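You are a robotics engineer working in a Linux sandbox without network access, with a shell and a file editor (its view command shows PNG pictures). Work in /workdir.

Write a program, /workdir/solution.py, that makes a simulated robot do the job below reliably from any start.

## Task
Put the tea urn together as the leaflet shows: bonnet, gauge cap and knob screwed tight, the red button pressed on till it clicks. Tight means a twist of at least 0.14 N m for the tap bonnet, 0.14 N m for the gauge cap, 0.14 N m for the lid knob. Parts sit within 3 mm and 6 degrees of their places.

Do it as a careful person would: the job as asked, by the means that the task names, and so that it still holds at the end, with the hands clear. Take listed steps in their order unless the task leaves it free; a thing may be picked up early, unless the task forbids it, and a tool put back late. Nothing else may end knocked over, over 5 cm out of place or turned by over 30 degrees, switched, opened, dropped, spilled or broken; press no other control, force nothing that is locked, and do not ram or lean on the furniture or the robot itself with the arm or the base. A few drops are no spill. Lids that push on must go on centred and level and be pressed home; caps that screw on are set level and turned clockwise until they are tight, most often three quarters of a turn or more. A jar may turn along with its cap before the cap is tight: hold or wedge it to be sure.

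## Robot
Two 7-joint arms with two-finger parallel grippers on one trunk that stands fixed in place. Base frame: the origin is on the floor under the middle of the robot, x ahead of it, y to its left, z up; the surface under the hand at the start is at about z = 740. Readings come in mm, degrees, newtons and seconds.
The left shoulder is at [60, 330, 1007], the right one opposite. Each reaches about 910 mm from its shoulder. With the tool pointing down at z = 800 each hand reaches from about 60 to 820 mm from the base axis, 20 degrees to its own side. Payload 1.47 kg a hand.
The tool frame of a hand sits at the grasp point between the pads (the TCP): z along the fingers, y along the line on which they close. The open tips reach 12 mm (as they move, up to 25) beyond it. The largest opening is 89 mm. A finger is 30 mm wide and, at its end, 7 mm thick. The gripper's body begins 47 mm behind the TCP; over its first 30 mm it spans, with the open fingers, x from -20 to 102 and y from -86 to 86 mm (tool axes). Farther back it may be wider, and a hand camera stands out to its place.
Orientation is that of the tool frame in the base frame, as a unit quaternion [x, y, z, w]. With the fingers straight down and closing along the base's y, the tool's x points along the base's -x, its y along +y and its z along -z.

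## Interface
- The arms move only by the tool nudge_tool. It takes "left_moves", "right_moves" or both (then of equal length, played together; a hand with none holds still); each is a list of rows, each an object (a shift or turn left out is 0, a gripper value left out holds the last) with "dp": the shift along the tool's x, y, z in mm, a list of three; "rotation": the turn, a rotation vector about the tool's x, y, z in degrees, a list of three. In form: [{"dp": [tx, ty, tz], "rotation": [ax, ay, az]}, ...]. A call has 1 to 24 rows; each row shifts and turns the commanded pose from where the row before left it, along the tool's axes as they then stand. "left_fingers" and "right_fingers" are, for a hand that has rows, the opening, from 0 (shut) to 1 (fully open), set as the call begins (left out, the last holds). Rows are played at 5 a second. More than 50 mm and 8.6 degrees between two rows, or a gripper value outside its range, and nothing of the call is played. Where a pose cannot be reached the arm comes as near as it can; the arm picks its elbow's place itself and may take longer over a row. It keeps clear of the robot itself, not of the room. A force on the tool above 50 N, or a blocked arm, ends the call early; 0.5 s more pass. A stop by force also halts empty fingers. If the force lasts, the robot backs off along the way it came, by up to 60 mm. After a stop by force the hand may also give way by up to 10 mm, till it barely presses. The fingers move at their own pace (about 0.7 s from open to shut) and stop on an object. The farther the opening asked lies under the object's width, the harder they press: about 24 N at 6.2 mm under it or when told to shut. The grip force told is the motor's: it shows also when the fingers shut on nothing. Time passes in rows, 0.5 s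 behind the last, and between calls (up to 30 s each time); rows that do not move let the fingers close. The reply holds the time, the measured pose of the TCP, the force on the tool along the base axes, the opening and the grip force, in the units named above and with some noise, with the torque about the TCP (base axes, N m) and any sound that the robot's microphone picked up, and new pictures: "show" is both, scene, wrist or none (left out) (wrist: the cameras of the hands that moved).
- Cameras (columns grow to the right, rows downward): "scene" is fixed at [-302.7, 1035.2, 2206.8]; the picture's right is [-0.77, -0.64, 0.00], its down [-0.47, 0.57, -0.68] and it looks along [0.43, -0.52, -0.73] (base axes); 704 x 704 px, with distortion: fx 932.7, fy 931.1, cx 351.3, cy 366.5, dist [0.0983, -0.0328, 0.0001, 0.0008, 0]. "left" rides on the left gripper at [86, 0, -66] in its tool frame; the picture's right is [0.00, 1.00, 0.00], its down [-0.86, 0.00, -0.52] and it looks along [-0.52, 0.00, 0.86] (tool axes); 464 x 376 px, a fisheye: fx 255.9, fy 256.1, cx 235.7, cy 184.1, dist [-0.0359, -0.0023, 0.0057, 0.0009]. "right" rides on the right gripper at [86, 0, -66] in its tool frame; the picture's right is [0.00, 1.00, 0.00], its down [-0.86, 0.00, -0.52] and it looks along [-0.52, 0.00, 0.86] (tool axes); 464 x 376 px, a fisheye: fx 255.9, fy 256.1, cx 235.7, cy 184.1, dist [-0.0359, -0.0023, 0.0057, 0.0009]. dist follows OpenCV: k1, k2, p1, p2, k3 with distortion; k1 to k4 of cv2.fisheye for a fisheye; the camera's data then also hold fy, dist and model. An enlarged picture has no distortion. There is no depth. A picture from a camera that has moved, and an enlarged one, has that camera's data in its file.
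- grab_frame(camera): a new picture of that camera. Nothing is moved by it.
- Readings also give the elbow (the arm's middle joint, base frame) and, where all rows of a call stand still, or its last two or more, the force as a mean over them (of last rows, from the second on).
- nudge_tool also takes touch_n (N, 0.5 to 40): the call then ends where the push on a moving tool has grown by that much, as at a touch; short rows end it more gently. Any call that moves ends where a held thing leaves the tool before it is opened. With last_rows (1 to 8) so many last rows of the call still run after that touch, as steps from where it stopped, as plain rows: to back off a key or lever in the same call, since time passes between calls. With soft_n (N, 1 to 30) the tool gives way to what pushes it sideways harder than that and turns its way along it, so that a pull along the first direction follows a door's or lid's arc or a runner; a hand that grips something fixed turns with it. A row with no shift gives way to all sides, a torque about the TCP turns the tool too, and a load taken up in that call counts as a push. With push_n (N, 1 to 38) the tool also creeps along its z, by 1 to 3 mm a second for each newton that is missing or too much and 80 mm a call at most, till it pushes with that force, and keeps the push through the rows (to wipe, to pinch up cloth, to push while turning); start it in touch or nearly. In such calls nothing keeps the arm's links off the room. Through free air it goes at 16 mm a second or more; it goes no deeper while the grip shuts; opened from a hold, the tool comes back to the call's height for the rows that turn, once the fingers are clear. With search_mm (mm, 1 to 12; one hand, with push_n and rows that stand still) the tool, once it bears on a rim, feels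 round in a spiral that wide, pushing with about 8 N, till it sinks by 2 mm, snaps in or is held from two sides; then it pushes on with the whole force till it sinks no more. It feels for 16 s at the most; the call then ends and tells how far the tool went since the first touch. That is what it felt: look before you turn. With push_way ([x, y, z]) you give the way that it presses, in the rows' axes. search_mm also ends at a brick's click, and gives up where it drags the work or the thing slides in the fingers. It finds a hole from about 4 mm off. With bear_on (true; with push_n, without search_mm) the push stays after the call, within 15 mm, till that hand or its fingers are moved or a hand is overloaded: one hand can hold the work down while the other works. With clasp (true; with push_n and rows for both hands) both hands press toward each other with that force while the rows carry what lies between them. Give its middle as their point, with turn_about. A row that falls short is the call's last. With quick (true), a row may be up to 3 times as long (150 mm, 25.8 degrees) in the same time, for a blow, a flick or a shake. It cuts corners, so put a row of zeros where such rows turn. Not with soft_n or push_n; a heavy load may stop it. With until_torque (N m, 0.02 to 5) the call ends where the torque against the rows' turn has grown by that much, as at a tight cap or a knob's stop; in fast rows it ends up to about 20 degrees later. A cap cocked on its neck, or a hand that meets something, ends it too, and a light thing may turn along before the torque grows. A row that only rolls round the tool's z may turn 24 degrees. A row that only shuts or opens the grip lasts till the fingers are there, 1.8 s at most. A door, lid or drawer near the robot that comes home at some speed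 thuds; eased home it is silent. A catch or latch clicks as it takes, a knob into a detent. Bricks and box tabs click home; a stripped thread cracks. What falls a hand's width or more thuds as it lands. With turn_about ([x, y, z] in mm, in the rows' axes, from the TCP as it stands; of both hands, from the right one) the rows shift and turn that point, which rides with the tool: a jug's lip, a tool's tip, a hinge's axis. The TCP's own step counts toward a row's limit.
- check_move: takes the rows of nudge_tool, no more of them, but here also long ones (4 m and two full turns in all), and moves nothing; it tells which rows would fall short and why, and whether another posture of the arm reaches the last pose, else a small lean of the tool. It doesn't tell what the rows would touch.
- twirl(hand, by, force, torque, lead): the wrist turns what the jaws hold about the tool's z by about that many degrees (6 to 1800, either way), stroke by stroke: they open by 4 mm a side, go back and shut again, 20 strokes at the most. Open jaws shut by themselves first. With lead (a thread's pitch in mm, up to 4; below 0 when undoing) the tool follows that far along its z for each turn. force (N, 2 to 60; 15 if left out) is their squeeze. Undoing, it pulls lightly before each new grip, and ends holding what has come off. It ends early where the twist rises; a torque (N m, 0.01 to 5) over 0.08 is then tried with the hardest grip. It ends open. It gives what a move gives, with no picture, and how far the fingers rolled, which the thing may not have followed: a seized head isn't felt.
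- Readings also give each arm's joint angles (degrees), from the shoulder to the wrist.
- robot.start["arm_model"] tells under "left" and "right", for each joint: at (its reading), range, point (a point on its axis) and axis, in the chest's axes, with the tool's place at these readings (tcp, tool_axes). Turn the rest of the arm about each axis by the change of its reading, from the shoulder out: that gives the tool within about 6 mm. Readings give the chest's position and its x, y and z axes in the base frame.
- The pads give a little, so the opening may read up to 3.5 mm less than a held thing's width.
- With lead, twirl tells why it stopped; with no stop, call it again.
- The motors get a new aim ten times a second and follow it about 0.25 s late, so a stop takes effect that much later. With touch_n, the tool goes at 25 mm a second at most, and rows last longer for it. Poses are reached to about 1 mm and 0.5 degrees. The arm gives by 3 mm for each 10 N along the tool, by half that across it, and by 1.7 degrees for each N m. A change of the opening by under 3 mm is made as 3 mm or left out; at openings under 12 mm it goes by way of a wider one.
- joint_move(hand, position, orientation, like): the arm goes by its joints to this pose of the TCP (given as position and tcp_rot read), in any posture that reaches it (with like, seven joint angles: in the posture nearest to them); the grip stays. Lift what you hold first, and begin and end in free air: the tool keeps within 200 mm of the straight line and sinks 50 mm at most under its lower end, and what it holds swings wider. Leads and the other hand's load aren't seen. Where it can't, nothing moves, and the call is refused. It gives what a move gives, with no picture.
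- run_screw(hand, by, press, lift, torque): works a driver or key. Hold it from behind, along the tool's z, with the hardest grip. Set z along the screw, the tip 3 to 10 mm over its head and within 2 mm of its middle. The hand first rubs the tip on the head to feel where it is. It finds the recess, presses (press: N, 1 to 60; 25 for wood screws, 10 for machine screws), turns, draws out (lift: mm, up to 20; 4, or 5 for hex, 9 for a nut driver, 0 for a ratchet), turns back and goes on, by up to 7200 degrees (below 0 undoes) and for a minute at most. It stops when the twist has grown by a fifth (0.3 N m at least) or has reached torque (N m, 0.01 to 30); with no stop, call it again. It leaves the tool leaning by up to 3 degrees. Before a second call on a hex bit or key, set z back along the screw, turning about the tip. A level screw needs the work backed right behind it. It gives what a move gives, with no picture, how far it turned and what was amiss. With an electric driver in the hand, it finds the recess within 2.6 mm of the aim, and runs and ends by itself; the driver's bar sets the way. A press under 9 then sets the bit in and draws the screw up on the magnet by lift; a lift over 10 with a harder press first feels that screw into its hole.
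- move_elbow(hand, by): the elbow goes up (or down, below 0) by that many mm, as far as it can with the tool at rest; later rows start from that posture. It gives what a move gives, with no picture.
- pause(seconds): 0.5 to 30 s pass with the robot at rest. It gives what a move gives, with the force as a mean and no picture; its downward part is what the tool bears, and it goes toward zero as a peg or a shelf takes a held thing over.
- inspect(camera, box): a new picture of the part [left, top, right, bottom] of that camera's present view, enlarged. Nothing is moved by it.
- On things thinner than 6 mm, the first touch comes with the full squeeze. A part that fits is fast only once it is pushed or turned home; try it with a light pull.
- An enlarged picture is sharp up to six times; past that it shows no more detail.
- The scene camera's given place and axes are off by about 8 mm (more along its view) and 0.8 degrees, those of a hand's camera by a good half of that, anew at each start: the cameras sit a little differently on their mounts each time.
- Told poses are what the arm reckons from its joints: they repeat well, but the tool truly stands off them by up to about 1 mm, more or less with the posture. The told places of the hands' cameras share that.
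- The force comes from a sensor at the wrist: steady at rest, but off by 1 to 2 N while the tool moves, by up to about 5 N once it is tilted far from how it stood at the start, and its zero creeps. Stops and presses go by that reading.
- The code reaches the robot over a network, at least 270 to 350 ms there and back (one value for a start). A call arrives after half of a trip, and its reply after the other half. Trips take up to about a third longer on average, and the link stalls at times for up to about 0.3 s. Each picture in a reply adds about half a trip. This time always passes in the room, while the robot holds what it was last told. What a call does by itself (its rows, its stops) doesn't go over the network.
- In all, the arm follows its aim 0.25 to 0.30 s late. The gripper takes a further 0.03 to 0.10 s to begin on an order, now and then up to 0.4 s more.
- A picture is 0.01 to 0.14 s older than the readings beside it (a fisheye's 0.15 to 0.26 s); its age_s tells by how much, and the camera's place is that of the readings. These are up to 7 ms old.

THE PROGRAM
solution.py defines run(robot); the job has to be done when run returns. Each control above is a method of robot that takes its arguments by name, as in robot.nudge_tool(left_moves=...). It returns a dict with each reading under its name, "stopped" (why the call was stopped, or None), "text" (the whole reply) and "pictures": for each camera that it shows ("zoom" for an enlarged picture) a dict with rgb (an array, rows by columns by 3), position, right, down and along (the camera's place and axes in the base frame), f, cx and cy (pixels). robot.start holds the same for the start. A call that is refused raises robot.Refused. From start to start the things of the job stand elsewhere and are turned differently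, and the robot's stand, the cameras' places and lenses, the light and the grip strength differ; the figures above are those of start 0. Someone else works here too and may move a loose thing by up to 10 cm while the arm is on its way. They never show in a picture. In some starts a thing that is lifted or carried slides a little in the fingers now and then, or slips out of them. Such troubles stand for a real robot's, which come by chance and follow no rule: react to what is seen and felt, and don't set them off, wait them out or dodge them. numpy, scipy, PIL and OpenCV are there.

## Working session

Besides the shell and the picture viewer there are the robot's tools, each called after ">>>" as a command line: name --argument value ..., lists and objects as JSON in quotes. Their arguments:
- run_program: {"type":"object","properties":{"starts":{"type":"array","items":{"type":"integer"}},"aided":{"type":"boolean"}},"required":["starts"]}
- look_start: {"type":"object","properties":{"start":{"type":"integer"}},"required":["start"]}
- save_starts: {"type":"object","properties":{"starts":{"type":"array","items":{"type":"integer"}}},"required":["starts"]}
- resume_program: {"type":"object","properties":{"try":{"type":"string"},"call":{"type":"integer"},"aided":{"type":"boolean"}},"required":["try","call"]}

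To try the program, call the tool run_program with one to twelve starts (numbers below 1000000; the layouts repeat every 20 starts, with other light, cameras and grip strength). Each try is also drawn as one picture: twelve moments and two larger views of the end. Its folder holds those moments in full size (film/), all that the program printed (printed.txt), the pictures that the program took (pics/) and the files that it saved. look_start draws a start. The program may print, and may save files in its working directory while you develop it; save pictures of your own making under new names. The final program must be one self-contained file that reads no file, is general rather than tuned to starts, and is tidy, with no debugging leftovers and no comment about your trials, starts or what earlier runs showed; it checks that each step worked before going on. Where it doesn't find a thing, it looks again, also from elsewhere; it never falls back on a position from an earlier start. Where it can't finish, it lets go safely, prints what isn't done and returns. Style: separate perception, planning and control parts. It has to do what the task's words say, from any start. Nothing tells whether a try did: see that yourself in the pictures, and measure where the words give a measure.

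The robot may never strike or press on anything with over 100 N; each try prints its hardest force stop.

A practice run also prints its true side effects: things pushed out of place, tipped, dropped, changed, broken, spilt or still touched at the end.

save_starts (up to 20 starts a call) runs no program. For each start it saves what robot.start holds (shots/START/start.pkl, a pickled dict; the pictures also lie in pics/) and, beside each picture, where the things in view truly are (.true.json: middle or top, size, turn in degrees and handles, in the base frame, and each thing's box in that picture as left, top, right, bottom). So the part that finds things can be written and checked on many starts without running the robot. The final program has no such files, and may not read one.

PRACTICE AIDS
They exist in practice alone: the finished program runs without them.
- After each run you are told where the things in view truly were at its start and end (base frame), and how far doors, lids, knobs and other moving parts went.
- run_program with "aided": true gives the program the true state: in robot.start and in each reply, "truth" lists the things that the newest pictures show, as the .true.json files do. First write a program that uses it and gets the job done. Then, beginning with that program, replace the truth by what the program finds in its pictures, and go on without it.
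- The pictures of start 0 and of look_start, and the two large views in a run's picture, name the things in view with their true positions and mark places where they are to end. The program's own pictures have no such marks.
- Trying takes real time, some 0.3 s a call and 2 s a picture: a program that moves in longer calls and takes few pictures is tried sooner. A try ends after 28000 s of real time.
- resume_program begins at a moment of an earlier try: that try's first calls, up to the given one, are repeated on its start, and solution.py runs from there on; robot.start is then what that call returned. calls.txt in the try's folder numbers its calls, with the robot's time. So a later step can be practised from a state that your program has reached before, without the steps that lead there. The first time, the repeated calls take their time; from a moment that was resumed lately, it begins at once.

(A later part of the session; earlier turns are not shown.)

>>> run_program --starts '[88,89,90,91,92,93,94,95,96,97,98,99]' --aided false

```text
start 88: the program ran to its end; ended at 1133 s after 570 calls; force stops 0; side effects: none; picture: runs/035_start88/film.png
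truly, at the start (base frame, mm): drip pan middle [614.0, 453.0, 750.0], turned 1.0 degrees; drip grid middle [412.0, 581.0, 753.0], turned -108.0 degrees; tap plunger middle [268.0, 227.0, 763.0], turned 1.0 degrees; tap spring middle [227.0, 35.0, 746.0], turned -55.0 degrees; gauge tube middle [564.0, -198.0, 822.0], turned -82.0 degrees; pump stem middle [607.0, 48.0, 801.0], turned -16.0 degrees; leaf basket middle [411.0, 263.0, 762.0], turned -84.0 degrees; white filter disc middle [325.0, 430.0, 756.0], turned -143.0 degrees; water spreader middle [504.0, 410.0, 748.0], turned 81.0 degrees; sealing ring middle [302.0, -369.0, 745.0], turned 5.0 degrees; urn lid middle [366.0, -139.0, 759.0], turned -85.0 degrees; tap bonnet middle [487.0, -114.0, 748.0], turned 93.0 degrees; red tap button middle [246.0, -147.0, 747.0], turned 138.0 degrees; gauge cap middle [632.0, -356.0, 754.0], turned -77.0 degrees; lid knob middle [508.0, -341.0, 751.0], turned -108.0 degrees; tube holder middle [564.0, -198.0, 757.0], turned -82.0 degrees
truly, at the end (base frame, mm): drip pan middle [321.0, 100.0, 756.0], turned 90.0 degrees; drip grid middle [321.0, 100.0, 763.0], turned 90.0 degrees; gauge tube middle [460.0, -9.0, 933.0], turned -64.0 degrees; water spreader middle [460.0, 100.0, 958.0], turned 27.0 degrees; sealing ring middle [460.0, 99.0, 978.0], turned -15.0 degrees; urn lid middle [459.0, 101.0, 1002.0], turned -78.0 degrees; tap bonnet middle [320.0, 100.0, 884.0], turned -108.0 degrees; red tap button middle [320.0, 101.0, 906.0], turned -66.0 degrees; gauge cap middle [460.0, -10.0, 1002.0], turned -31.0 degrees; lid knob middle [459.0, 101.0, 1023.0], turned -63.0 degrees; empty tier middle [385.0, -560.0, 765.0], turned -90.0 degrees; green chutney pot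 middle [483.0, -465.0, 753.0], turned -90.0 degrees; chapati tier middle [390.0, -725.0, 765.0], turned -90.0 degrees; curry tier middle [540.0, -585.0, 765.0], turned -90.0 degrees; red pickle pot middle [557.0, -465.0, 753.0], turned -90.0 degrees
drip pan: the drip pan has slid in the fingers
fitted 15

start 89: the program ran to its end; ended at 1062 s after 537 calls; force stops 0; side effects: none; picture: runs/035_start89/film.png
truly, at the start (base frame, mm): drip pan middle [566.0, 450.0, 750.0], turned -86.0 degrees; drip grid middle [256.0, 266.0, 753.0], turned 160.0 degrees; tap plunger middle [275.0, 176.0, 763.0], turned -60.0 degrees; tap spring middle [518.0, -217.0, 746.0], turned 147.0 degrees; gauge tube middle [581.0, -417.0, 822.0], turned -98.0 degrees; pump stem middle [369.0, 497.0, 801.0], turned -99.0 degrees; leaf basket middle [589.0, 234.0, 762.0], turned -94.0 degrees; white filter disc middle [437.0, 345.0, 756.0], turned 154.0 degrees; water spreader middle [399.0, 176.0, 748.0], turned -94.0 degrees; sealing ring middle [339.0, -479.0, 745.0], turned -10.0 degrees; urn lid middle [365.0, -243.0, 759.0], turned -62.0 degrees; tap bonnet middle [236.0, 117.0, 748.0], turned 74.0 degrees; red tap button middle [643.0, -32.0, 747.0], turned 64.0 degrees; gauge cap middle [630.0, -495.0, 754.0], turned 140.0 degrees; lid knob middle [697.0, -222.0, 751.0], turned -154.0 degrees; tea urn middle [410.0, -18.0, 868.0], turned -90.0 degrees
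truly, at the end (base frame, mm): drip pan middle [321.0, 1.0, 756.0], turned -90.0 degrees; drip grid middle [322.0, 2.0, 763.0], turned -90.0 degrees; gauge tube middle [460.0, -110.0, 933.0], turned -73.0 degrees; water spreader middle [461.0, 1.0, 958.0], turned -103.0 degrees; urn lid middle [460.0, 0.0, 1002.0], turned -38.0 degrees; tap bonnet middle [320.0, 0.0, 884.0], turned -66.0 degrees; red tap button middle [321.0, 1.0, 906.0], turned -141.0 degrees; gauge cap middle [460.0, -110.0, 1002.0], turned -179.0 degrees; lid knob middle [460.0, 0.0, 1023.0], turned -121.0 degrees; empty tier middle [385.0, -660.0, 765.0], turned -90.0 degrees; green chutney pot middle [483.0, -565.0, 753.0], turned -90.0 degrees; red pickle pot middle [557.0, -565.0, 753.0], turned -90.0 degrees
fitted 15

start 90: the program ran to its end; ended at 1207 s after 642 calls; force stops 0; side effects: none; picture: runs/035_start90/film.png
truly, at the start (base frame, mm): drip pan middle [533.0, 567.0, 750.0], turned 132.0 degrees; drip grid middle [389.0, 538.0, 753.0], turned 89.0 degrees; tap plunger middle [359.0, 458.0, 763.0], turned -97.0 degrees; tap spring middle [636.0, 73.0, 746.0], turned 123.0 degrees; gauge tube middle [648.0, -274.0, 822.0], turned -95.0 degrees; pump stem middle [612.0, 426.0, 801.0], turned -84.0 degrees; leaf basket middle [573.0, 284.0, 762.0], turned 7.0 degrees; white filter disc middle [265.0, 358.0, 756.0], turned 156.0 degrees; water spreader middle [410.0, 313.0, 748.0], turned -89.0 degrees; sealing ring middle [345.0, -372.0, 745.0], turned -88.0 degrees; urn lid middle [377.0, -143.0, 759.0], turned -80.0 degrees; tap bonnet middle [232.0, 113.0, 748.0], turned 138.0 degrees; red tap button middle [514.0, -271.0, 747.0], turned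 -27.0 degrees; gauge cap middle [670.0, -143.0, 754.0], turned 170.0 degrees; lid knob middle [703.0, -347.0, 751.0], turned -149.0 degrees; tea urn middle [410.0, 82.0, 868.0], turned -90.0 degrees
truly, at the end (base frame, mm): drip pan middle [321.0, 101.0, 756.0], turned -90.0 degrees; drip grid middle [322.0, 102.0, 763.0], turned -90.0 degrees; tap plunger middle [320.0, 101.0, 885.0], turned 78.0 degrees; gauge tube middle [460.0, -10.0, 933.0], turned -65.0 degrees; water spreader middle [460.0, 99.0, 958.0], turned -129.0 degrees; urn lid middle [459.0, 101.0, 1002.0], turned -73.0 degrees; tap bonnet middle [320.0, 100.0, 884.0], turned 8.0 degrees; red tap button middle [320.0, 101.0, 906.0], turned 113.0 degrees; gauge cap middle [460.0, -10.0, 1002.0], turned -162.0 degrees; lid knob middle [459.0, 101.0, 1023.0], turned -92.0 degrees; empty tier middle [385.0, -560.0, 765.0], turned -90.0 degrees; green chutney pot middle [483.0, -465.0, 753.0], turned -90.0 degrees; chapati tier middle [390.0, -725.0, 765.0], turned -90.0 degrees; curry tier middle [540.0, -585.0, 765.0], turned -90.0 degrees; red pickle pot middle [557.0, -465.0, 753.0], turned -90.0 degrees
drip pan: it slipped out of the fingers
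fitted 15

start 91: the program ran to its end; ended at 1251 s after 639 calls; force stops 0; side effects: none; picture: runs/035_start91/film.png
truly, at the start (base frame, mm): drip pan middle [650.0, 348.0, 750.0], turned 56.0 degrees; drip grid middle [495.0, 234.0, 753.0], turned -164.0 degrees; tap plunger middle [638.0, -132.0, 763.0], turned -17.0 degrees; tap spring middle [524.0, -494.0, 746.0], turned 39.0 degrees; gauge tube middle [608.0, -481.0, 822.0], turned -91.0 degrees; pump stem middle [507.0, 413.0, 801.0], turned 178.0 degrees; leaf basket middle [633.0, 186.0, 762.0], turned -163.0 degrees; white filter disc middle [323.0, 307.0, 756.0], turned 176.0 degrees; water spreader middle [458.0, 119.0, 748.0], turned -90.0 degrees; sealing ring middle [378.0, -516.0, 745.0], turned 45.0 degrees; urn lid middle [481.0, -279.0, 759.0], turned -95.0 degrees; tap bonnet middle [359.0, -239.0, 748.0], turned -173.0 degrees; red tap button middle [662.0, -328.0, 747.0], turned 44.0 degrees; gauge cap middle [655.0, -219.0, 754.0], turned 87.0 degrees; lid knob middle [741.0, -403.0, 751.0], turned -42.0 degrees; tea urn middle [460.0, -68.0, 868.0], turned -90.0 degrees
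truly, at the end (base frame, mm): drip pan middle [371.0, -50.0, 756.0], turned 90.0 degrees; drip grid middle [371.0, -49.0, 763.0], turned -90.0 degrees; tap plunger middle [370.0, -50.0, 885.0], turned 125.0 degrees; gauge tube middle [511.0, -161.0, 933.0], turned -55.0 degrees; water spreader middle [509.0, -52.0, 958.0], turned -73.0 degrees; urn lid middle [511.0, -49.0, 1002.0], turned -57.0 degrees; tap bonnet middle [370.0, -51.0, 884.0], turned 18.0 degrees; red tap button middle [370.0, -50.0, 906.0], turned -146.0 degrees; gauge cap middle [510.0, -160.0, 1002.0], turned 99.0 degrees; lid knob middle [511.0, -49.0, 1023.0], turned 1.0 degrees; empty tier middle [435.0, -710.0, 765.0], turned -90.0 degrees; green chutney pot middle [533.0, -615.0, 753.0], turned -90.0 degrees; red tin lid middle [445.0, 739.0, 746.0], turned -90.0 degrees
water spreader: the fingers don't hold the water spreader: they stand at 0.0 mm
water spreader: the water spreader is not where it was seen
fitted 15

start 92: the program ran to its end; ended at 1005 s after 518 calls; force stops 0; side effects: none; picture: runs/035_start92/film.png
truly, at the start (base frame, mm): drip pan middle [499.0, 388.0, 750.0], turned 40.0 degrees; drip grid middle [272.0, 305.0, 753.0], turned 175.0 degrees; tap plunger middle [241.0, 170.0, 763.0], turned 6.0 degrees; tap spring middle [288.0, -269.0, 746.0], turned -138.0 degrees; gauge tube middle [585.0, -374.0, 822.0], turned -90.0 degrees; pump stem middle [299.0, 455.0, 801.0], turned -70.0 degrees; leaf basket middle [557.0, 153.0, 762.0], turned -109.0 degrees; white filter disc middle [378.0, 298.0, 756.0], turned -85.0 degrees; water spreader middle [337.0, 137.0, 748.0], turned -92.0 degrees; sealing ring middle [341.0, -548.0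, 745.0], turned 1.0 degrees; urn lid middle [437.0, -280.0, 759.0], turned -78.0 degrees; tap bonnet middle [245.0, -218.0, 748.0], turned -70.0 degrees; red tap button middle [440.0, -416.0, 747.0], turned -67.0 degrees; gauge cap middle [652.0, -200.0, 754.0], turned 44.0 degrees; lid knob middle [611.0, -498.0, 751.0], turned 164.0 degrees; tea urn middle [410.0, -68.0, 868.0], turned -90.0 degrees
truly, at the end (base frame, mm): drip pan middle [321.0, -51.0, 756.0], turned -90.0 degrees; drip grid middle [321.0, -50.0, 763.0], turned 90.0 degrees; gauge tube middle [460.0, -159.0, 933.0], turned -70.0 degrees; water spreader middle [461.0, -51.0, 958.0], turned -102.0 degrees; urn lid middle [460.0, -50.0, 1002.0], turned -41.0 degrees; tap bonnet middle [320.0, -51.0, 884.0], turned 78.0 degrees; red tap button middle [321.0, -50.0, 906.0], turned 119.0 degrees; gauge cap middle [460.0, -160.0, 1002.0], turned 52.0 degrees; lid knob middle [460.0, -50.0, 1023.0], turned -138.0 degrees; empty tier middle [385.0, -710.0, 765.0], turned -90.0 degrees; green chutney pot middle [483.0, -615.0, 753.0], turned -90.0 degrees; red tin lid middle [395.0, 739.0, 746.0], turned -90.0 degrees
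fitted 15

start 93: the program ran to its end; ended at 1351 s after 673 calls; force stops 0; side effects: none; picture: runs/035_start93/film.png
truly, at the start (base frame, mm): drip pan middle [660.0, 401.0, 750.0], turned -40.0 degrees; drip grid middle [371.0, 119.0, 753.0], turned 12.0 degrees; tap plunger middle [470.0, 74.0, 763.0], turned -118.0 degrees; tap spring middle [652.0, -431.0, 746.0], turned 168.0 degrees; gauge tube middle [718.0, -504.0, 822.0], turned -58.0 degrees; pump stem middle [373.0, 236.0, 801.0], turned 165.0 degrees; leaf basket middle [655.0, 206.0, 762.0], turned -86.0 degrees; white filter disc middle [414.0, 343.0, 756.0], turned -180.0 degrees; water spreader middle [515.0, 160.0, 748.0], turned 92.0 degrees; sealing ring middle [396.0, -531.0, 745.0], turned 90.0 degrees; urn lid middle [498.0, -272.0, 759.0], turned -88.0 degrees; tap bonnet middle [749.0, -19.0, 748.0], turned -66.0 degrees; red tap button middle [692.0, -399.0, 747.0], turned 137.0 degrees; gauge cap middle [627.0, -215.0, 754.0], turned 123.0 degrees; lid knob middle [451.0, -405.0, 751.0], turned 52.0 degrees; tea urn middle [510.0, -68.0, 868.0], turned -90.0 degrees
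truly, at the end (base frame, mm): drip pan middle [421.0, -50.0, 756.0], turned -90.0 degrees; drip grid middle [421.0, -49.0, 763.0], turned -90.0 degrees; gauge tube middle [560.0, -160.0, 933.0], turned -24.0 degrees; water spreader middle [560.0, -51.0, 958.0], turned 67.0 degrees; sealing ring middle [560.0, -50.0, 978.0], turned 155.0 degrees; urn lid middle [560.0, -49.0, 1002.0], turned -89.0 degrees; tap bonnet middle [420.0, -50.0, 884.0], turned -44.0 degrees; red tap button middle [421.0, -50.0, 906.0], turned -38.0 degrees; gauge cap middle [560.0, -160.0, 1002.0], turned 130.0 degrees; lid knob middle [560.0, -49.0, 1023.0], turned 88.0 degrees; empty tier middle [485.0, -710.0, 765.0], turned -90.0 degrees
tap spring: it slipped out of the fingers
fitted 15

start 94: the program ran to its end; ended at 1838 s after 1067 calls; force stops 0; side effects: none; picture: runs/035_start94/film.png
truly, at the start (base frame, mm): drip pan middle [569.0, 410.0, 750.0], turned 174.0 degrees; drip grid middle [373.0, 493.0, 753.0], turned 110.0 degrees; tap plunger middle [343.0, 103.0, 763.0], turned -20.0 degrees; tap spring middle [721.0, 103.0, 746.0], turned 145.0 degrees; gauge tube middle [601.0, -442.0, 822.0], turned -92.0 degrees; pump stem middle [370.0, 201.0, 801.0], turned 162.0 degrees; leaf basket middle [650.0, 249.0, 762.0], turned -70.0 degrees; white filter disc middle [398.0, 322.0, 756.0], turned 103.0 degrees; water spreader middle [488.0, 183.0, 748.0], turned -96.0 degrees; sealing ring middle [430.0, -482.0, 745.0], turned 92.0 degrees; urn lid middle [580.0, -253.0, 759.0], turned -88.0 degrees; tap bonnet middle [339.0, 10.0, 748.0], turned 80.0 degrees; red tap button middle [710.0, -460.0, 747.0], turned 27.0 degrees; gauge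 cap middle [769.0, -106.0, 754.0], turned 75.0 degrees; lid knob middle [744.0, 25.0, 751.0], turned -85.0 degrees; tea urn middle [510.0, -18.0, 868.0], turned -90.0 degrees
truly, at the end (base frame, mm): gauge tube middle [560.0, -110.0, 933.0], turned -56.0 degrees; sealing ring middle [558.0, 0.0, 978.0], turned 148.0 degrees; urn lid middle [559.0, 0.0, 1002.0], turned -63.0 degrees; gauge cap middle [560.0, -110.0, 1002.0], turned -117.0 degrees; lid knob middle [751.0, 27.0, 751.0], turned -90.0 degrees; empty tier middle [485.0, -660.0, 765.0], turned -90.0 degrees
drip pan: the drip pan is not where it was seen
lid knob: the left hand can't reach its pose
lid knob: the left hand can't reach its pose
lid knob: the left hand can't reach its pose
lid knob: the left hand can't reach its pose
lid knob: the left hand can't reach its pose
lid knob: the left hand can't reach its pose
lid knob: the left hand can't reach its pose
STOP Impasse('the lid knob could not be fitted')
fitted 14

start 95: the program ran to its end; ended at 1150 s after 633 calls; force stops 0; side effects: none; picture: runs/035_start95/film.png
truly, at the start (base frame, mm): drip pan middle [408.0, 387.0, 750.0], turned -22.0 degrees; drip grid middle [448.0, 510.0, 753.0], turned -144.0 degrees; tap plunger middle [556.0, 176.0, 763.0], turned 54.0 degrees; tap spring middle [789.0, -34.0, 746.0], turned -28.0 degrees; gauge tube middle [610.0, -282.0, 822.0], turned -91.0 degrees; pump stem middle [392.0, 183.0, 801.0], turned -95.0 degrees; leaf basket middle [619.0, 360.0, 762.0], turned 145.0 degrees; white filter disc middle [591.0, 511.0, 756.0], turned -95.0 degrees; water spreader middle [719.0, 99.0, 748.0], turned 2.0 degrees; sealing ring middle [449.0, -424.0, 745.0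], turned 100.0 degrees; urn lid middle [464.0, -206.0, 759.0], turned -83.0 degrees; tap bonnet middle [658.0, -137.0, 748.0], turned -88.0 degrees; red tap button middle [715.0, -214.0, 747.0], turned 10.0 degrees; gauge cap middle [692.0, -22.0, 754.0], turned 166.0 degrees; lid knob middle [754.0, -280.0, 751.0], turned 123.0 degrees; tea urn middle [510.0, 32.0, 868.0], turned -90.0 degrees
truly, at the end (base frame, mm): drip pan middle [421.0, 50.0, 756.0], turned 90.0 degrees; drip grid middle [421.0, 51.0, 763.0], turned -90.0 degrees; water spreader middle [560.0, 48.0, 958.0], turned -114.0 degrees; sealing ring middle [558.0, 50.0, 978.0], turned 160.0 degrees; urn lid middle [558.0, 50.0, 1002.0], turned -57.0 degrees; gauge cap middle [560.0, -61.0, 1002.0], turned -79.0 degrees; lid knob middle [558.0, 50.0, 1023.0], turned 170.0 degrees; empty tier middle [485.0, -610.0, 765.0], turned -90.0 degrees
fitted 15

start 96: the program ran to its end; ended at 1611 s after 861 calls; force stops 0; side effects: none; picture: runs/035_start96/film.png
truly, at the start (base frame, mm): drip pan middle [510.0, 355.0, 750.0], turned -58.0 degrees; drip grid middle [404.0, 505.0, 753.0], turned -1.0 degrees; tap plunger middle [230.0, 47.0, 763.0], turned 156.0 degrees; tap spring middle [620.0, -57.0, 746.0], turned 89.0 degrees; gauge tube middle [586.0, -442.0, 822.0], turned -92.0 degrees; pump stem middle [493.0, 461.0, 801.0], turned -50.0 degrees; leaf basket middle [479.0, 213.0, 762.0], turned -116.0 degrees; white filter disc middle [362.0, 378.0, 756.0], turned -60.0 degrees; water spreader middle [318.0, 217.0, 748.0], turned 160.0 degrees; sealing ring middle [425.0, -424.0, 745.0], turned -88.0 degrees; urn lid middle [450.0, -229.0, 759.0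], turned -83.0 degrees; tap bonnet middle [305.0, -277.0, 748.0], turned -96.0 degrees; red tap button middle [253.0, -248.0, 747.0], turned 140.0 degrees; gauge cap middle [698.0, -244.0, 754.0], turned -52.0 degrees; lid knob middle [639.0, -176.0, 751.0], turned -76.0 degrees; tea urn middle [410.0, -18.0, 868.0], turned -90.0 degrees
truly, at the end (base frame, mm): drip pan middle [321.0, 0.0, 756.0], turned 90.0 degrees; drip grid middle [321.0, 0.0, 763.0], turned 90.0 degrees; urn lid middle [460.0, 1.0, 1002.0], turned -65.0 degrees; tap bonnet middle [320.0, 0.0, 884.0], turned 78.0 degrees; red tap button middle [320.0, 1.0, 906.0], turned -81.0 degrees; gauge cap middle [460.0, -110.0, 1002.0], turned -43.0 degrees; lid knob middle [460.0, 1.0, 1023.0], turned -49.0 degrees; empty tier middle [385.0, -660.0, 765.0], turned -90.0 degrees; green chutney pot middle [483.0, -565.0, 753.0], turned -90.0 degrees; red pickle pot middle [557.0, -565.0, 753.0], turned -90.0 degrees
drip grid: the drip grid has slid in the fingers
pump stem: the left arm was stopped: stopped (left hand): the held thing left the tool; the commanded pose is now the measured one
pump stem: the left arm was stopped: stopped (left hand): the held thing left the tool; the commanded pose is now the measured one
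leaf basket: the fingers don't hold the leaf basket: they stand at 0.0 mm
leaf basket: the leaf basket is not where it was seen
urn lid: it slipped out of the fingers
fitted 15

start 97: the program ran to its end; ended at 1207 s after 631 calls; force stops 0; side effects: none; picture: runs/035_start97/film.png
truly, at the start (base frame, mm): drip pan middle [559.0, 476.0, 750.0], turned 131.0 degrees; drip grid middle [379.0, 452.0, 753.0], turned 129.0 degrees; tap plunger middle [271.0, -210.0, 763.0], turned 33.0 degrees; tap spring middle [632.0, 12.0, 746.0], turned -29.0 degrees; gauge tube middle [625.0, -402.0, 822.0], turned -61.0 degrees; pump stem middle [571.0, 347.0, 801.0], turned -116.0 degrees; leaf basket middle [560.0, 199.0, 762.0], turned -126.0 degrees; white filter disc middle [356.0, 319.0, 756.0], turned -134.0 degrees; water spreader middle [394.0, 173.0, 748.0], turned -95.0 degrees; sealing ring middle [374.0, -437.0, 745.0], turned 88.0 degrees; urn lid middle [413.0, -248.0, 759.0], turned -85.0 degrees; tap bonnet middle [229.0, 143.0, 748.0], turned 104.0 degrees; red tap button middle [488.0, -446.0, 747.0], turned -94.0 degrees; gauge cap middle [661.0, -73.0, 754.0], turned 56.0 degrees; lid knob middle [634.0, -267.0, 751.0], turned -37.0 degrees; tea urn middle [410.0, -18.0, 868.0], turned -90.0 degrees
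truly, at the end (base frame, mm): drip pan middle [321.0, 0.0, 756.0], turned -90.0 degrees; drip grid middle [321.0, 0.0, 763.0], turned -90.0 degrees; water spreader middle [460.0, -1.0, 958.0], turned -105.0 degrees; urn lid middle [461.0, 1.0, 1002.0], turned -72.0 degrees; lid knob middle [461.0, 1.0, 1023.0], turned -2.0 degrees; empty tier middle [385.0, -660.0, 765.0], turned -90.0 degrees; green chutney pot middle [483.0, -565.0, 753.0], turned -90.0 degrees; red pickle pot middle [557.0, -565.0, 753.0], turned -90.0 degrees
water spreader: it slipped out of the fingers
fitted 15

start 98: the program ran to its end; ended at 1096 s after 577 calls; force stops 0; side effects: none; picture: runs/035_start98/film.png
truly, at the start (base frame, mm): drip pan middle [584.0, 568.0, 750.0], turned -9.0 degrees; drip grid middle [270.0, 249.0, 753.0], turned 62.0 degrees; tap plunger middle [219.0, 146.0, 763.0], turned -21.0 degrees; tap spring middle [532.0, -180.0, 746.0], turned 147.0 degrees; gauge tube middle [564.0, -317.0, 822.0], turned -59.0 degrees; pump stem middle [456.0, 409.0, 801.0], turned -4.0 degrees; leaf basket middle [544.0, 289.0, 762.0], turned -77.0 degrees; white filter disc middle [282.0, 441.0, 756.0], turned -66.0 degrees; water spreader middle [385.0, 288.0, 748.0], turned -88.0 degrees; sealing ring middle [340.0, -346.0, 745.0], turned -114.0 degrees; urn lid middle [384.0, -128.0, 759.0], turned -90.0 degrees; tap bonnet middle [225.0, -5.0, 748.0], turned -64.0 degrees; red tap button middle [504.0, -238.0, 747.0], turned -155.0 degrees; gauge cap middle [614.0, 45.0, 754.0], turned -166.0 degrees; lid knob middle [246.0, -86.0, 751.0], turned -72.0 degrees; tea urn middle [410.0, 82.0, 868.0], turned -90.0 degrees
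truly, at the end (base frame, mm): drip pan middle [321.0, 101.0, 756.0], turned -90.0 degrees; drip grid middle [320.0, 100.0, 763.0], turned -90.0 degrees; gauge tube middle [460.0, -10.0, 933.0], turned -19.0 degrees; water spreader middle [460.0, 99.0, 958.0], turned -104.0 degrees; sealing ring middle [460.0, 99.0, 978.0], turned -119.0 degrees; urn lid middle [460.0, 100.0, 1002.0], turned -80.0 degrees; tap bonnet middle [320.0, 100.0, 884.0], turned 41.0 degrees; red tap button middle [319.0, 100.0, 906.0], turned -4.0 degrees; gauge cap middle [460.0, -10.0, 1002.0], turned -170.0 degrees; lid knob middle [460.0, 100.0, 1023.0], turned -84.0 degrees; empty tier middle [385.0, -560.0, 765.0], turned -90.0 degrees; green chutney pot middle [483.0, -465.0, 753.0], turned -90.0 degrees; chapati tier middle [390.0, -725.0, 765.0], turned -90.0 degrees; curry tier middle [540.0, -585.0, 765.0], turned -90.0 degrees; red pickle pot middle [557.0, -465.0, 753.0], turned -90.0 degrees
fitted 15

start 99: the program ran to its end; ended at 1195 s after 634 calls; force stops 0; side effects: none; picture: runs/035_start99/film.png
truly, at the start (base frame, mm): drip pan middle [555.0, 506.0, 750.0], turned 83.0 degrees; drip grid middle [420.0, 503.0, 753.0], turned 114.0 degrees; tap plunger middle [238.0, -16.0, 763.0], turned 169.0 degrees; tap spring middle [583.0, 106.0, 746.0], turned -1.0 degrees; gauge tube middle [543.0, -387.0, 822.0], turned -119.0 degrees; pump stem middle [536.0, 385.0, 801.0], turned -97.0 degrees; leaf basket middle [548.0, 224.0, 762.0], turned 115.0 degrees; white filter disc middle [315.0, 341.0, 756.0], turned 164.0 degrees; water spreader middle [331.0, 202.0, 748.0], turned -96.0 degrees; sealing ring middle [281.0, -446.0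, 745.0], turned 110.0 degrees; urn lid middle [461.0, -230.0, 759.0], turned -86.0 degrees; tap bonnet middle [238.0, 39.0, 748.0], turned 39.0 degrees; red tap button middle [665.0, -353.0, 747.0], turned -83.0 degrees; gauge cap middle [584.0, -216.0, 754.0], turned -61.0 degrees; lid knob middle [643.0, -24.0, 751.0], turned -84.0 degrees; tea urn middle [410.0, -18.0, 868.0], turned -90.0 degrees
truly, at the end (base frame, mm): drip pan middle [321.0, 0.0, 756.0], turned 90.0 degrees; drip grid middle [321.0, 1.0, 763.0], turned -90.0 degrees; gauge tube middle [460.0, -110.0, 933.0], turned -98.0 degrees; sealing ring middle [459.0, 0.0, 978.0], turned -119.0 degrees; urn lid middle [461.0, 1.0, 1002.0], turned -61.0 degrees; tap bonnet middle [320.0, 0.0, 884.0], turned -122.0 degrees; red tap button middle [321.0, 1.0, 906.0], turned 88.0 degrees; gauge cap middle [460.0, -110.0, 1002.0], turned -44.0 degrees; lid knob middle [461.0, 1.0, 1023.0], turned -11.0 degrees; empty tier middle [385.0, -660.0, 765.0], turned -90.0 degrees; green chutney pot middle [483.0, -565.0, 753.0], turned -90.0 degrees; red pickle pot middle [557.0, -565.0, 753.0], turned -90.0 degrees
urn lid: the fingers don't hold the urn lid: they stand at 0.0 mm
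urn lid: the urn lid is not where it was seen
fitted 15
```

```bash
cd /workdir; wc -l src/*; tail -n 80 runs/035_start94/log.txt | cut -c1-260
```

```text
   277 src/00_geometry.py
   264 src/10_models.py
   477 src/20_perception.py
   653 src/30_planning.py
   209 src/40_control.py
   184 src/45_grip.py
   400 src/50_job.py
  2464 total
   carrying ['307/75', '307/0']
   nearest 0
#1007 1744s nudge l 1  p [749.6  26.4 848.6] yaw -74.8 f [ 0.2 -0.8 -1. ] m [0.08 0.09 0.  ] gap 34.7 24.9 q 19 58 0 54 24 57 113 
#1008 1746s pause l 0 {'seconds': 0.5} p [750.7  25.4 851.4] yaw -74.9 f [ 0.3 -0.5  0.5] m [ 0.07  0.11 -0.01] gap 34.7 24.7 q 19 58 0 54 24 57 113 
#1009 1747s nudge l 1  p [750.3  25.8 880. ] yaw -75.0 f [ 0.2 -0.2  0.9] m [0.05 0.1  0.01] gap 34.7 24.8 q 19 56 0 52 23 60 114 
#1010 1749s nudge l 1  p [750.3  25.6 905.8] yaw -74.9 f [ 0.3 -0.8  0.3] m [0.11 0.11 0.  ] gap 34.7 24.6 q 19 56 0 49 23 63 115 
#1011 1750s pause l 0 {'seconds': 0.5} p [750.3  25.6 905.8] yaw -74.9 f [ 0.4 -0.5  0.1] m [ 0.06  0.12 -0.01] gap 34.7 25.0 q 19 56 0 49 23 63 115 
#1012 1752s nudge l 1  p [750.1  25.6 910.8] yaw -74.9 f [ 0.3 -0.5  0.1] m [ 0.07  0.11 -0.01] gap 34.7 25.3 q 19 55 0 49 23 64 116 
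#1013 1753s pause l 0 {'seconds': 0.5} p [750.1  25.6 910.6] yaw -74.9 f [ 0.1 -0.6  0.4] m [0.1  0.07 0.01] gap 34.7 24.9 q 19 55 0 49 23 64 116 
#1014 1754s nudge l 1  p [751.1  26.3 908.4] yaw -74.9 f [ 0.  -0.5  0.4] m [0.08 0.07 0.01] gap 34.7 25.3 q 18 56 0 48 23 64 115 
#1015 1756s nudge l 1  p [751.   26.1 936.9] yaw -74.9 f [ 0.3 -0.2  0.2] m [ 0.02  0.12 -0.01] gap 34.7 24.9 q 18 56 -1 44 22 68 117 
#1016 1757s nudge l 1  p [750.8  25.9 966.6] yaw -75.0 f [-0.4 -0.6  0.3] m [0.07 0.01 0.04] gap 34.7 24.6 q 18 58 -1 36 21 74 119 
#1017 1759s nudge l 1  p [736.5  29.7 993.2] yaw -74.9 f [ 0.1 -0.7  0.2] m [0.09 0.08 0.01] gap 34.7 24.5 q 18 51 -1 43 22 73 119 
#1018 1761s nudge l 1  p [ 736.4   29.2 1022.1] yaw -74.9 f [ 0.3 -0.6  0.2] m [0.09 0.11 0.  ] gap 34.7 25.3 q 18 56 0 30 21 81 122 
#1019 1762s nudge l 1  p [ 722.    32.3 1047.6] yaw -75.0 f [ 0.7 -1.  -1.2] m [0.08 0.14 0.  ] gap 34.7 24.7 q 18 50 -1 37 21 81 122 
#1020 1763s pause l 0 {'seconds': 0.5} p [ 721.9   32.3 1051.1] yaw -74.9 f [ 0.5 -0.3  0.3] m [ 0.04  0.13 -0.02] gap 34.7 24.9 q 18 49 -1 36 21 81 122 
#1021 1765s nudge l 1  p [ 707.1   36.2 1080.7] yaw -74.9 f [ 0.2 -0.7 -0.1] m [0.09 0.08 0.01] gap 34.7 25.1 q 18 45 -1 38 21 83 122 
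#1022 joint_move REFUSED it found no way there; nothing moved
   refused [ 18.2  45.4  -1.   38.4  20.9  83.2 122.5] [30.64 42.03  0.   37.92 -1.65 96.15 22.12] [ 624.54    4.33 1084.67] -8.265169617147642
#1023 1767s nudge l 16  p [ 700.9   33.3 1078.7] yaw -81.1 f [ 0.6 -0.6  0.3] m [ 0.09  0.13 -0.01] gap 34.7 24.9 q 17 53 5 24 15 91 120 
#1024 1768s pause l 0 {'seconds': 0.5} p [ 701.    33.3 1079.3] yaw -81.1 f [-0.1 -0.5  0.5] m [0.09 0.05 0.02] gap 34.7 24.7 q 17 53 5 24 15 91 120 
#1025 1769s nudge l 14  p [ 697.4   32.8 1079.2] yaw -84.9 f [ 0.4 -0.6 -0.4] m [ 0.06  0.11 -0.01] gap 34.7 24.8 q 17 53 6 24 14 92 117 
#1026 1771s pause l 0 {'seconds': 0.5} p [ 697.2   32.7 1079.7] yaw -85.0 f [ 0.3 -0.6  0.4] m [0.1  0.08 0.  ] gap 34.7 24.9 q 17 53 6 24 14 92 117 
#1027 1773s nudge l 14  p [ 690.1   31.7 1078.9] yaw -92.9 f [-0.3 -0.1  1. ] m [0.06 0.04 0.01] gap 34.7 24.5 q 17 56 7 18 12 96 111 
#1028 1774s pause l 0 {'seconds': 0.5} p [ 689.9   31.6 1077.4] yaw -92.9 f [ 0.3 -0.2  0.1] m [ 0.03  0.09 -0.01] gap 34.7 24.9 q 17 56 7 18 12 96 111 
#1029 1775s nudge l 13  p [ 686.6   32.  1077.5] yaw -96.8 f [ 0.5 -0.3  0.4] m [ 0.06  0.12 -0.03] gap 34.7 25.2 q 17 55 8 19 11 96 108 
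#1030 1776s pause l 0 {'seconds': 0.5} p [ 686.7   32.  1077.7] yaw -96.8 f [ 0.3 -0.4  0.2] m [ 0.05  0.09 -0.01] gap 34.7 24.3 q 17 55 8 19 11 96 108 
TROUBLE lid knob the left hand can't reach its pose
   carrying ['307/153']
   nearest 121
#1031 1778s nudge l 1  p [ 671.3   35.  1081.3] yaw -96.8 f [ 0.1 -0.5  0.2] m [0.06 0.06 0.  ] gap 34.7 24.5 q 15 40 9 46 12 85 106 
#1032 1779s nudge l 1  p [ 671.6   35.5 1081. ] yaw -96.8 f [ 0.4 -0.5  0.3] m [ 0.08  0.1  -0.01] gap 34.7 24.4 q 15 40 9 45 12 86 106 
#1033 1781s joint l 0  p [ 707.2   37.  1080.2] yaw -74.9 f [ 0.3 -0.8  0. ] m [0.09 0.1  0.  ] gap 34.7 24.6 q 18 46 0 38 20 83 123 
#1034 1782s nudge l 1  p [ 706.9   36.9 1079.9] yaw -75.0 f [ 0.1 -0.5  0.2] m [0.07 0.09 0.  ] gap 34.7 24.7 q 18 45 0 38 20 83 123 
#1035 1784s nudge l 1  p [ 721.8   32.5 1052.2] yaw -75.0 f [ 0.4 -0.7  0.2] m [0.09 0.11 0.  ] gap 34.7 24.4 q 18 50 0 35 20 82 122 
#1036 1785s nudge l 1  p [ 736.5   29.3 1029.4] yaw -75.2 f [-0.3 -0.3  2.9] m [0.17 0.08 0.02] gap 34.7 24.9 q 18 57 1 27 20 83 123 
#1037 1786s pause l 0 {'seconds': 0.5} p [ 735.8   29.2 1024. ] yaw -75.0 f [ 0.2 -0.5  0.6] m [0.09 0.1  0.  ] gap 34.7 25.1 q 18 57 1 27 19 83 123 
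#1038 1788s nudge l 1  p [735.9  29.1 994.2] yaw -75.0 f [ 0.3 -0.6  0.5] m [0.1 0.1 0. ] gap 34.7 24.8 q 18 51 0 43 20 74 120 
#1039 1789s nudge l 1  p [750.3  25.6 962.8] yaw -75.0 f [ 0.4 -0.8 -0.9] m [ 0.06  0.11 -0.01] gap 34.7 25.3 q 18 58 0 36 20 74 119 
#1040 1791s pause l 0 {'seconds': 0.5} p [750.8  25.8 966. ] yaw -75.1 f [ 0.3 -0.5  0.3] m [ 0.07  0.1  -0.01] gap 34.7 24.9 q 18 58 1 36 20 74 119 
#1041 1792s nudge l 1  p [751.3  25.7 937.8] yaw -75.1 f [ 0.1 -0.6  0.3] m [0.09 0.07 0.01] gap 34.7 24.7 q 18 56 1 43 21 68 118 
#1042 1794s nudge l 1  p [750.5  26.3 908.8] yaw -75.1 f [ 0.1 -0.6  0.1] m [0.09 0.08 0.01] gap 34.7 24.5 q 18 56 1 49 22 64 116 
#1043 1795s nudge l 1  p [750.7  25.8 880.5] yaw -75.1 f [ 0.5 -0.7 -0.4] m [ 0.08  0.13 -0.01] gap 34.7 24.7 q 18 56 1 52 22 60 114 
#1044 1796s nudge l 1  p [750.3  26.  851.5] yaw -74.9 f [ 0.  -0.6 -0.3] m [0.05 0.07 0.  ] gap 34.7 25.1 q 18 58 1 54 23 57 113 
#1045 1797s nudge l 1  p [751.2  25.3 824.9] yaw -75.1 f [ 0.6 -0.4  0.7] m [ 0.07  0.15 -0.02] gap 34.7 24.5 q 18 60 2 55 23 54 112 
#1046 1798s pause l 0 {'seconds': 0.5} p [751.4  25.5 823.8] yaw -75.1 f [ 0.2 -0.5  0.1] m [0.06 0.09 0.  ] gap 34.7 24.4 q 18 60 2 55 23 54 112 
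#1047 1804s nudge l 22 {'touch_n': 4.0} p [751.3  25.8 774.3] yaw -75.1 f [ 0.4 -0.8  0.9] m [0.09 0.11 0.  ] gap 34.7 24.9 q 18 64 2 55 24 50 110 STOP in row 22 (left hand): touch; 's line, as far along as the tool got
#1048 1806s nudge l 5 {'touch_n': 4.0} p [751.4  25.7 774.3] yaw -75.1 f [ 0.5 -0.8  1.2] m [0.12 0.11 0.  ] gap 34.7 24.6 q 18 64 2 54 24 50 110 STOP in row 5 (left hand): touch; 's line, as far along as the tool got
   set down [751.69  24.8  741.4 ] stopped in row 5 (left hand): the force on the tool changed by as much as was asked; the commanded pose now lies on the row's line, as far along as the tool got [ 0.5 -0.8  1.2]
#1049 1808s nudge l 1 {'left_fingers': 0.44} p [750.4  25.2 773. ] yaw -75.1 f [ 0.6 -0.6  0.8] m [ 0.1   0.15 -0.02] gap 39.2 0.1 q 18 64 2 55 24 49 110 
#1050 1809s nudge l 1 {'left_fingers': 0.63} p [750.4  25.5 772.8] yaw -75.1 f [ 0.5 -0.5  0.6] m [ 0.08  0.13 -0.01] gap 56.0 0.0 q 18 64 2 55 24 49 110 
#1051 1811s nudge l 4  p [750.9  25.5 821. ] yaw -75.1 f [ 0.5 -0.6  0.5] m [ 0.08  0.13 -0.02] gap 56.0 0.0 q 18 60 1 55 23 54 112 
Traceback (most recent call last):
  File "solution.py", line 2573, in run
    if part not in job.room.fitted: job.work_on(part)
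                                    ~~~~~~~~~~~^^^^^^
  File "solution.py", line 2544, in new
    try: return old(self, *a, **k)
                ~~~^^^^^^^^^^^^^^^
  File "solution.py", line 2433, in work_on
    raise Impasse(f"the {part.name} could not be fitted")
<run_path>.Impasse: the lid knob could not be fitted

#1052 1812s nudge l 1  p [750.1  26.3 846.2] yaw -75.0 f [ 0.3 -0.7 -0.5] m [0.07 0.11 0.  ] gap 56.0 0.0 q 18 58 1 54 23 56 113 
#1053 1814s pause l 0 {'seconds': 0.5} p [750.4  25.6 849. ] yaw -75.1 f [ 0.5 -0.4  0.8] m [ 0.08  0.15 -0.02] gap 56.0 0.0 q 18 58 1 54 23 56 113 
#1054 1815s nudge l 1  p [750.1  26.4 875.1] yaw -75.0 f [ 0.1 -0.3 -0.5] m [0.   0.09 0.  ] gap 56.0 0.2 q 18 56 1 53 22 59 114 
#1055 1816s pause l 0 {'seconds': 0.5} p [750.7  26.1 877. ] yaw -75.1 f [ 0.3 -0.6  0.7] m [0.1  0.11 0.  ] gap 56.0 0.1 q 18 56 1 52 22 60 114 
#1056 1818s nudge l 1  p [750.2  25.1 903.6] yaw -75.1 f [ 0.2 -0.6  0.6] m [0.09 0.1  0.  ] gap 56.0 0.0 q 18 56 0 50 22 63 115 
#1057 1819s pause l 0 {'seconds': 0.5} p [750.2  25.2 903.6] yaw -75.1 f [ 0.1 -0.7  0.2] m [0.08 0.08 0.01] gap 56.0 0.1 q 18 56 0 50 22 63 115 
#1058 1821s nudge l 1  p [751.1  25.7 907.3] yaw -75.1 f [ 0.2 -0.5 -0.1] m [0.03 0.08 0.  ] gap 56.0 0.0 q 18 56 0 49 22 64 116 
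#1059 1822s nudge l 1  p [751.2  25.7 936.4] yaw -75.1 f [ 0.3 -1.   0.9] m [0.14 0.11 0.  ] gap 56.0 0.0 q 18 56 0 44 21 68 117 
#1060 1824s pause l 0 {'seconds': 0.5} p [751.   26.1 935.1] yaw -75.1 f [ 0.3 -0.8  0.5] m [0.11 0.11 0.  ] gap 56.0 0.1 q 18 56 0 44 21 68 117 
#1061 1825s nudge l 1  p [751.   26.2 963.1] yaw -75.1 f [ 0.5 -0.7  1. ] m [ 0.1   0.15 -0.01] gap 56.0 0.0 q 18 57 0 37 21 73 119 
#1062 1827s nudge l 1  p [736.8  29.7 988.7] yaw -75.1 f [ 0.4 -0.4  0.4] m [ 0.05  0.12 -0.01] gap 56.0 0.1 q 18 50 0 45 21 72 119 
#1063 1828s nudge l 1  p [ 737.    30.3 1017.6] yaw -74.9 f [ 0.4 -0.5  0.6] m [ 0.08  0.12 -0.01] gap 56.0 0.1 q 18 54 0 34 20 79 121 
#1064 1829s nudge l 1  p [ 721.8   32.9 1046.1] yaw -74.9 f [-0.1 -0.4  1.4] m [0.09 0.07 0.01] gap 56.0 0.0 q 18 48 0 40 21 79 121 
#1065 1830s nudge l 1  p [ 706.9   37.  1072.9] yaw -74.9 f [ 0.  -0.9  1.3] m [0.15 0.09 0.02] gap 56.0 0.0 q 18 43 0 43 21 80 122 
#1066 1834s joint l 0  p [ 578.4  386.  1148.4] yaw -171.8 f [ 1.  -0.9 -0.1] m [0.1  0.18 0.01] gap 56.0 0.1 q -11 5 0 84 10 85 -4 
#1067 1838s joint l 0  p [ 289.9  519.8 1109.9] yaw 90.0 f [ 0.9 -0.4 -0.8] m [0.04 0.14 0.01] gap 56.0 0.0 q -42 -34 2 124 1 90 -131 
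=== state 1067 end cpu 110
```

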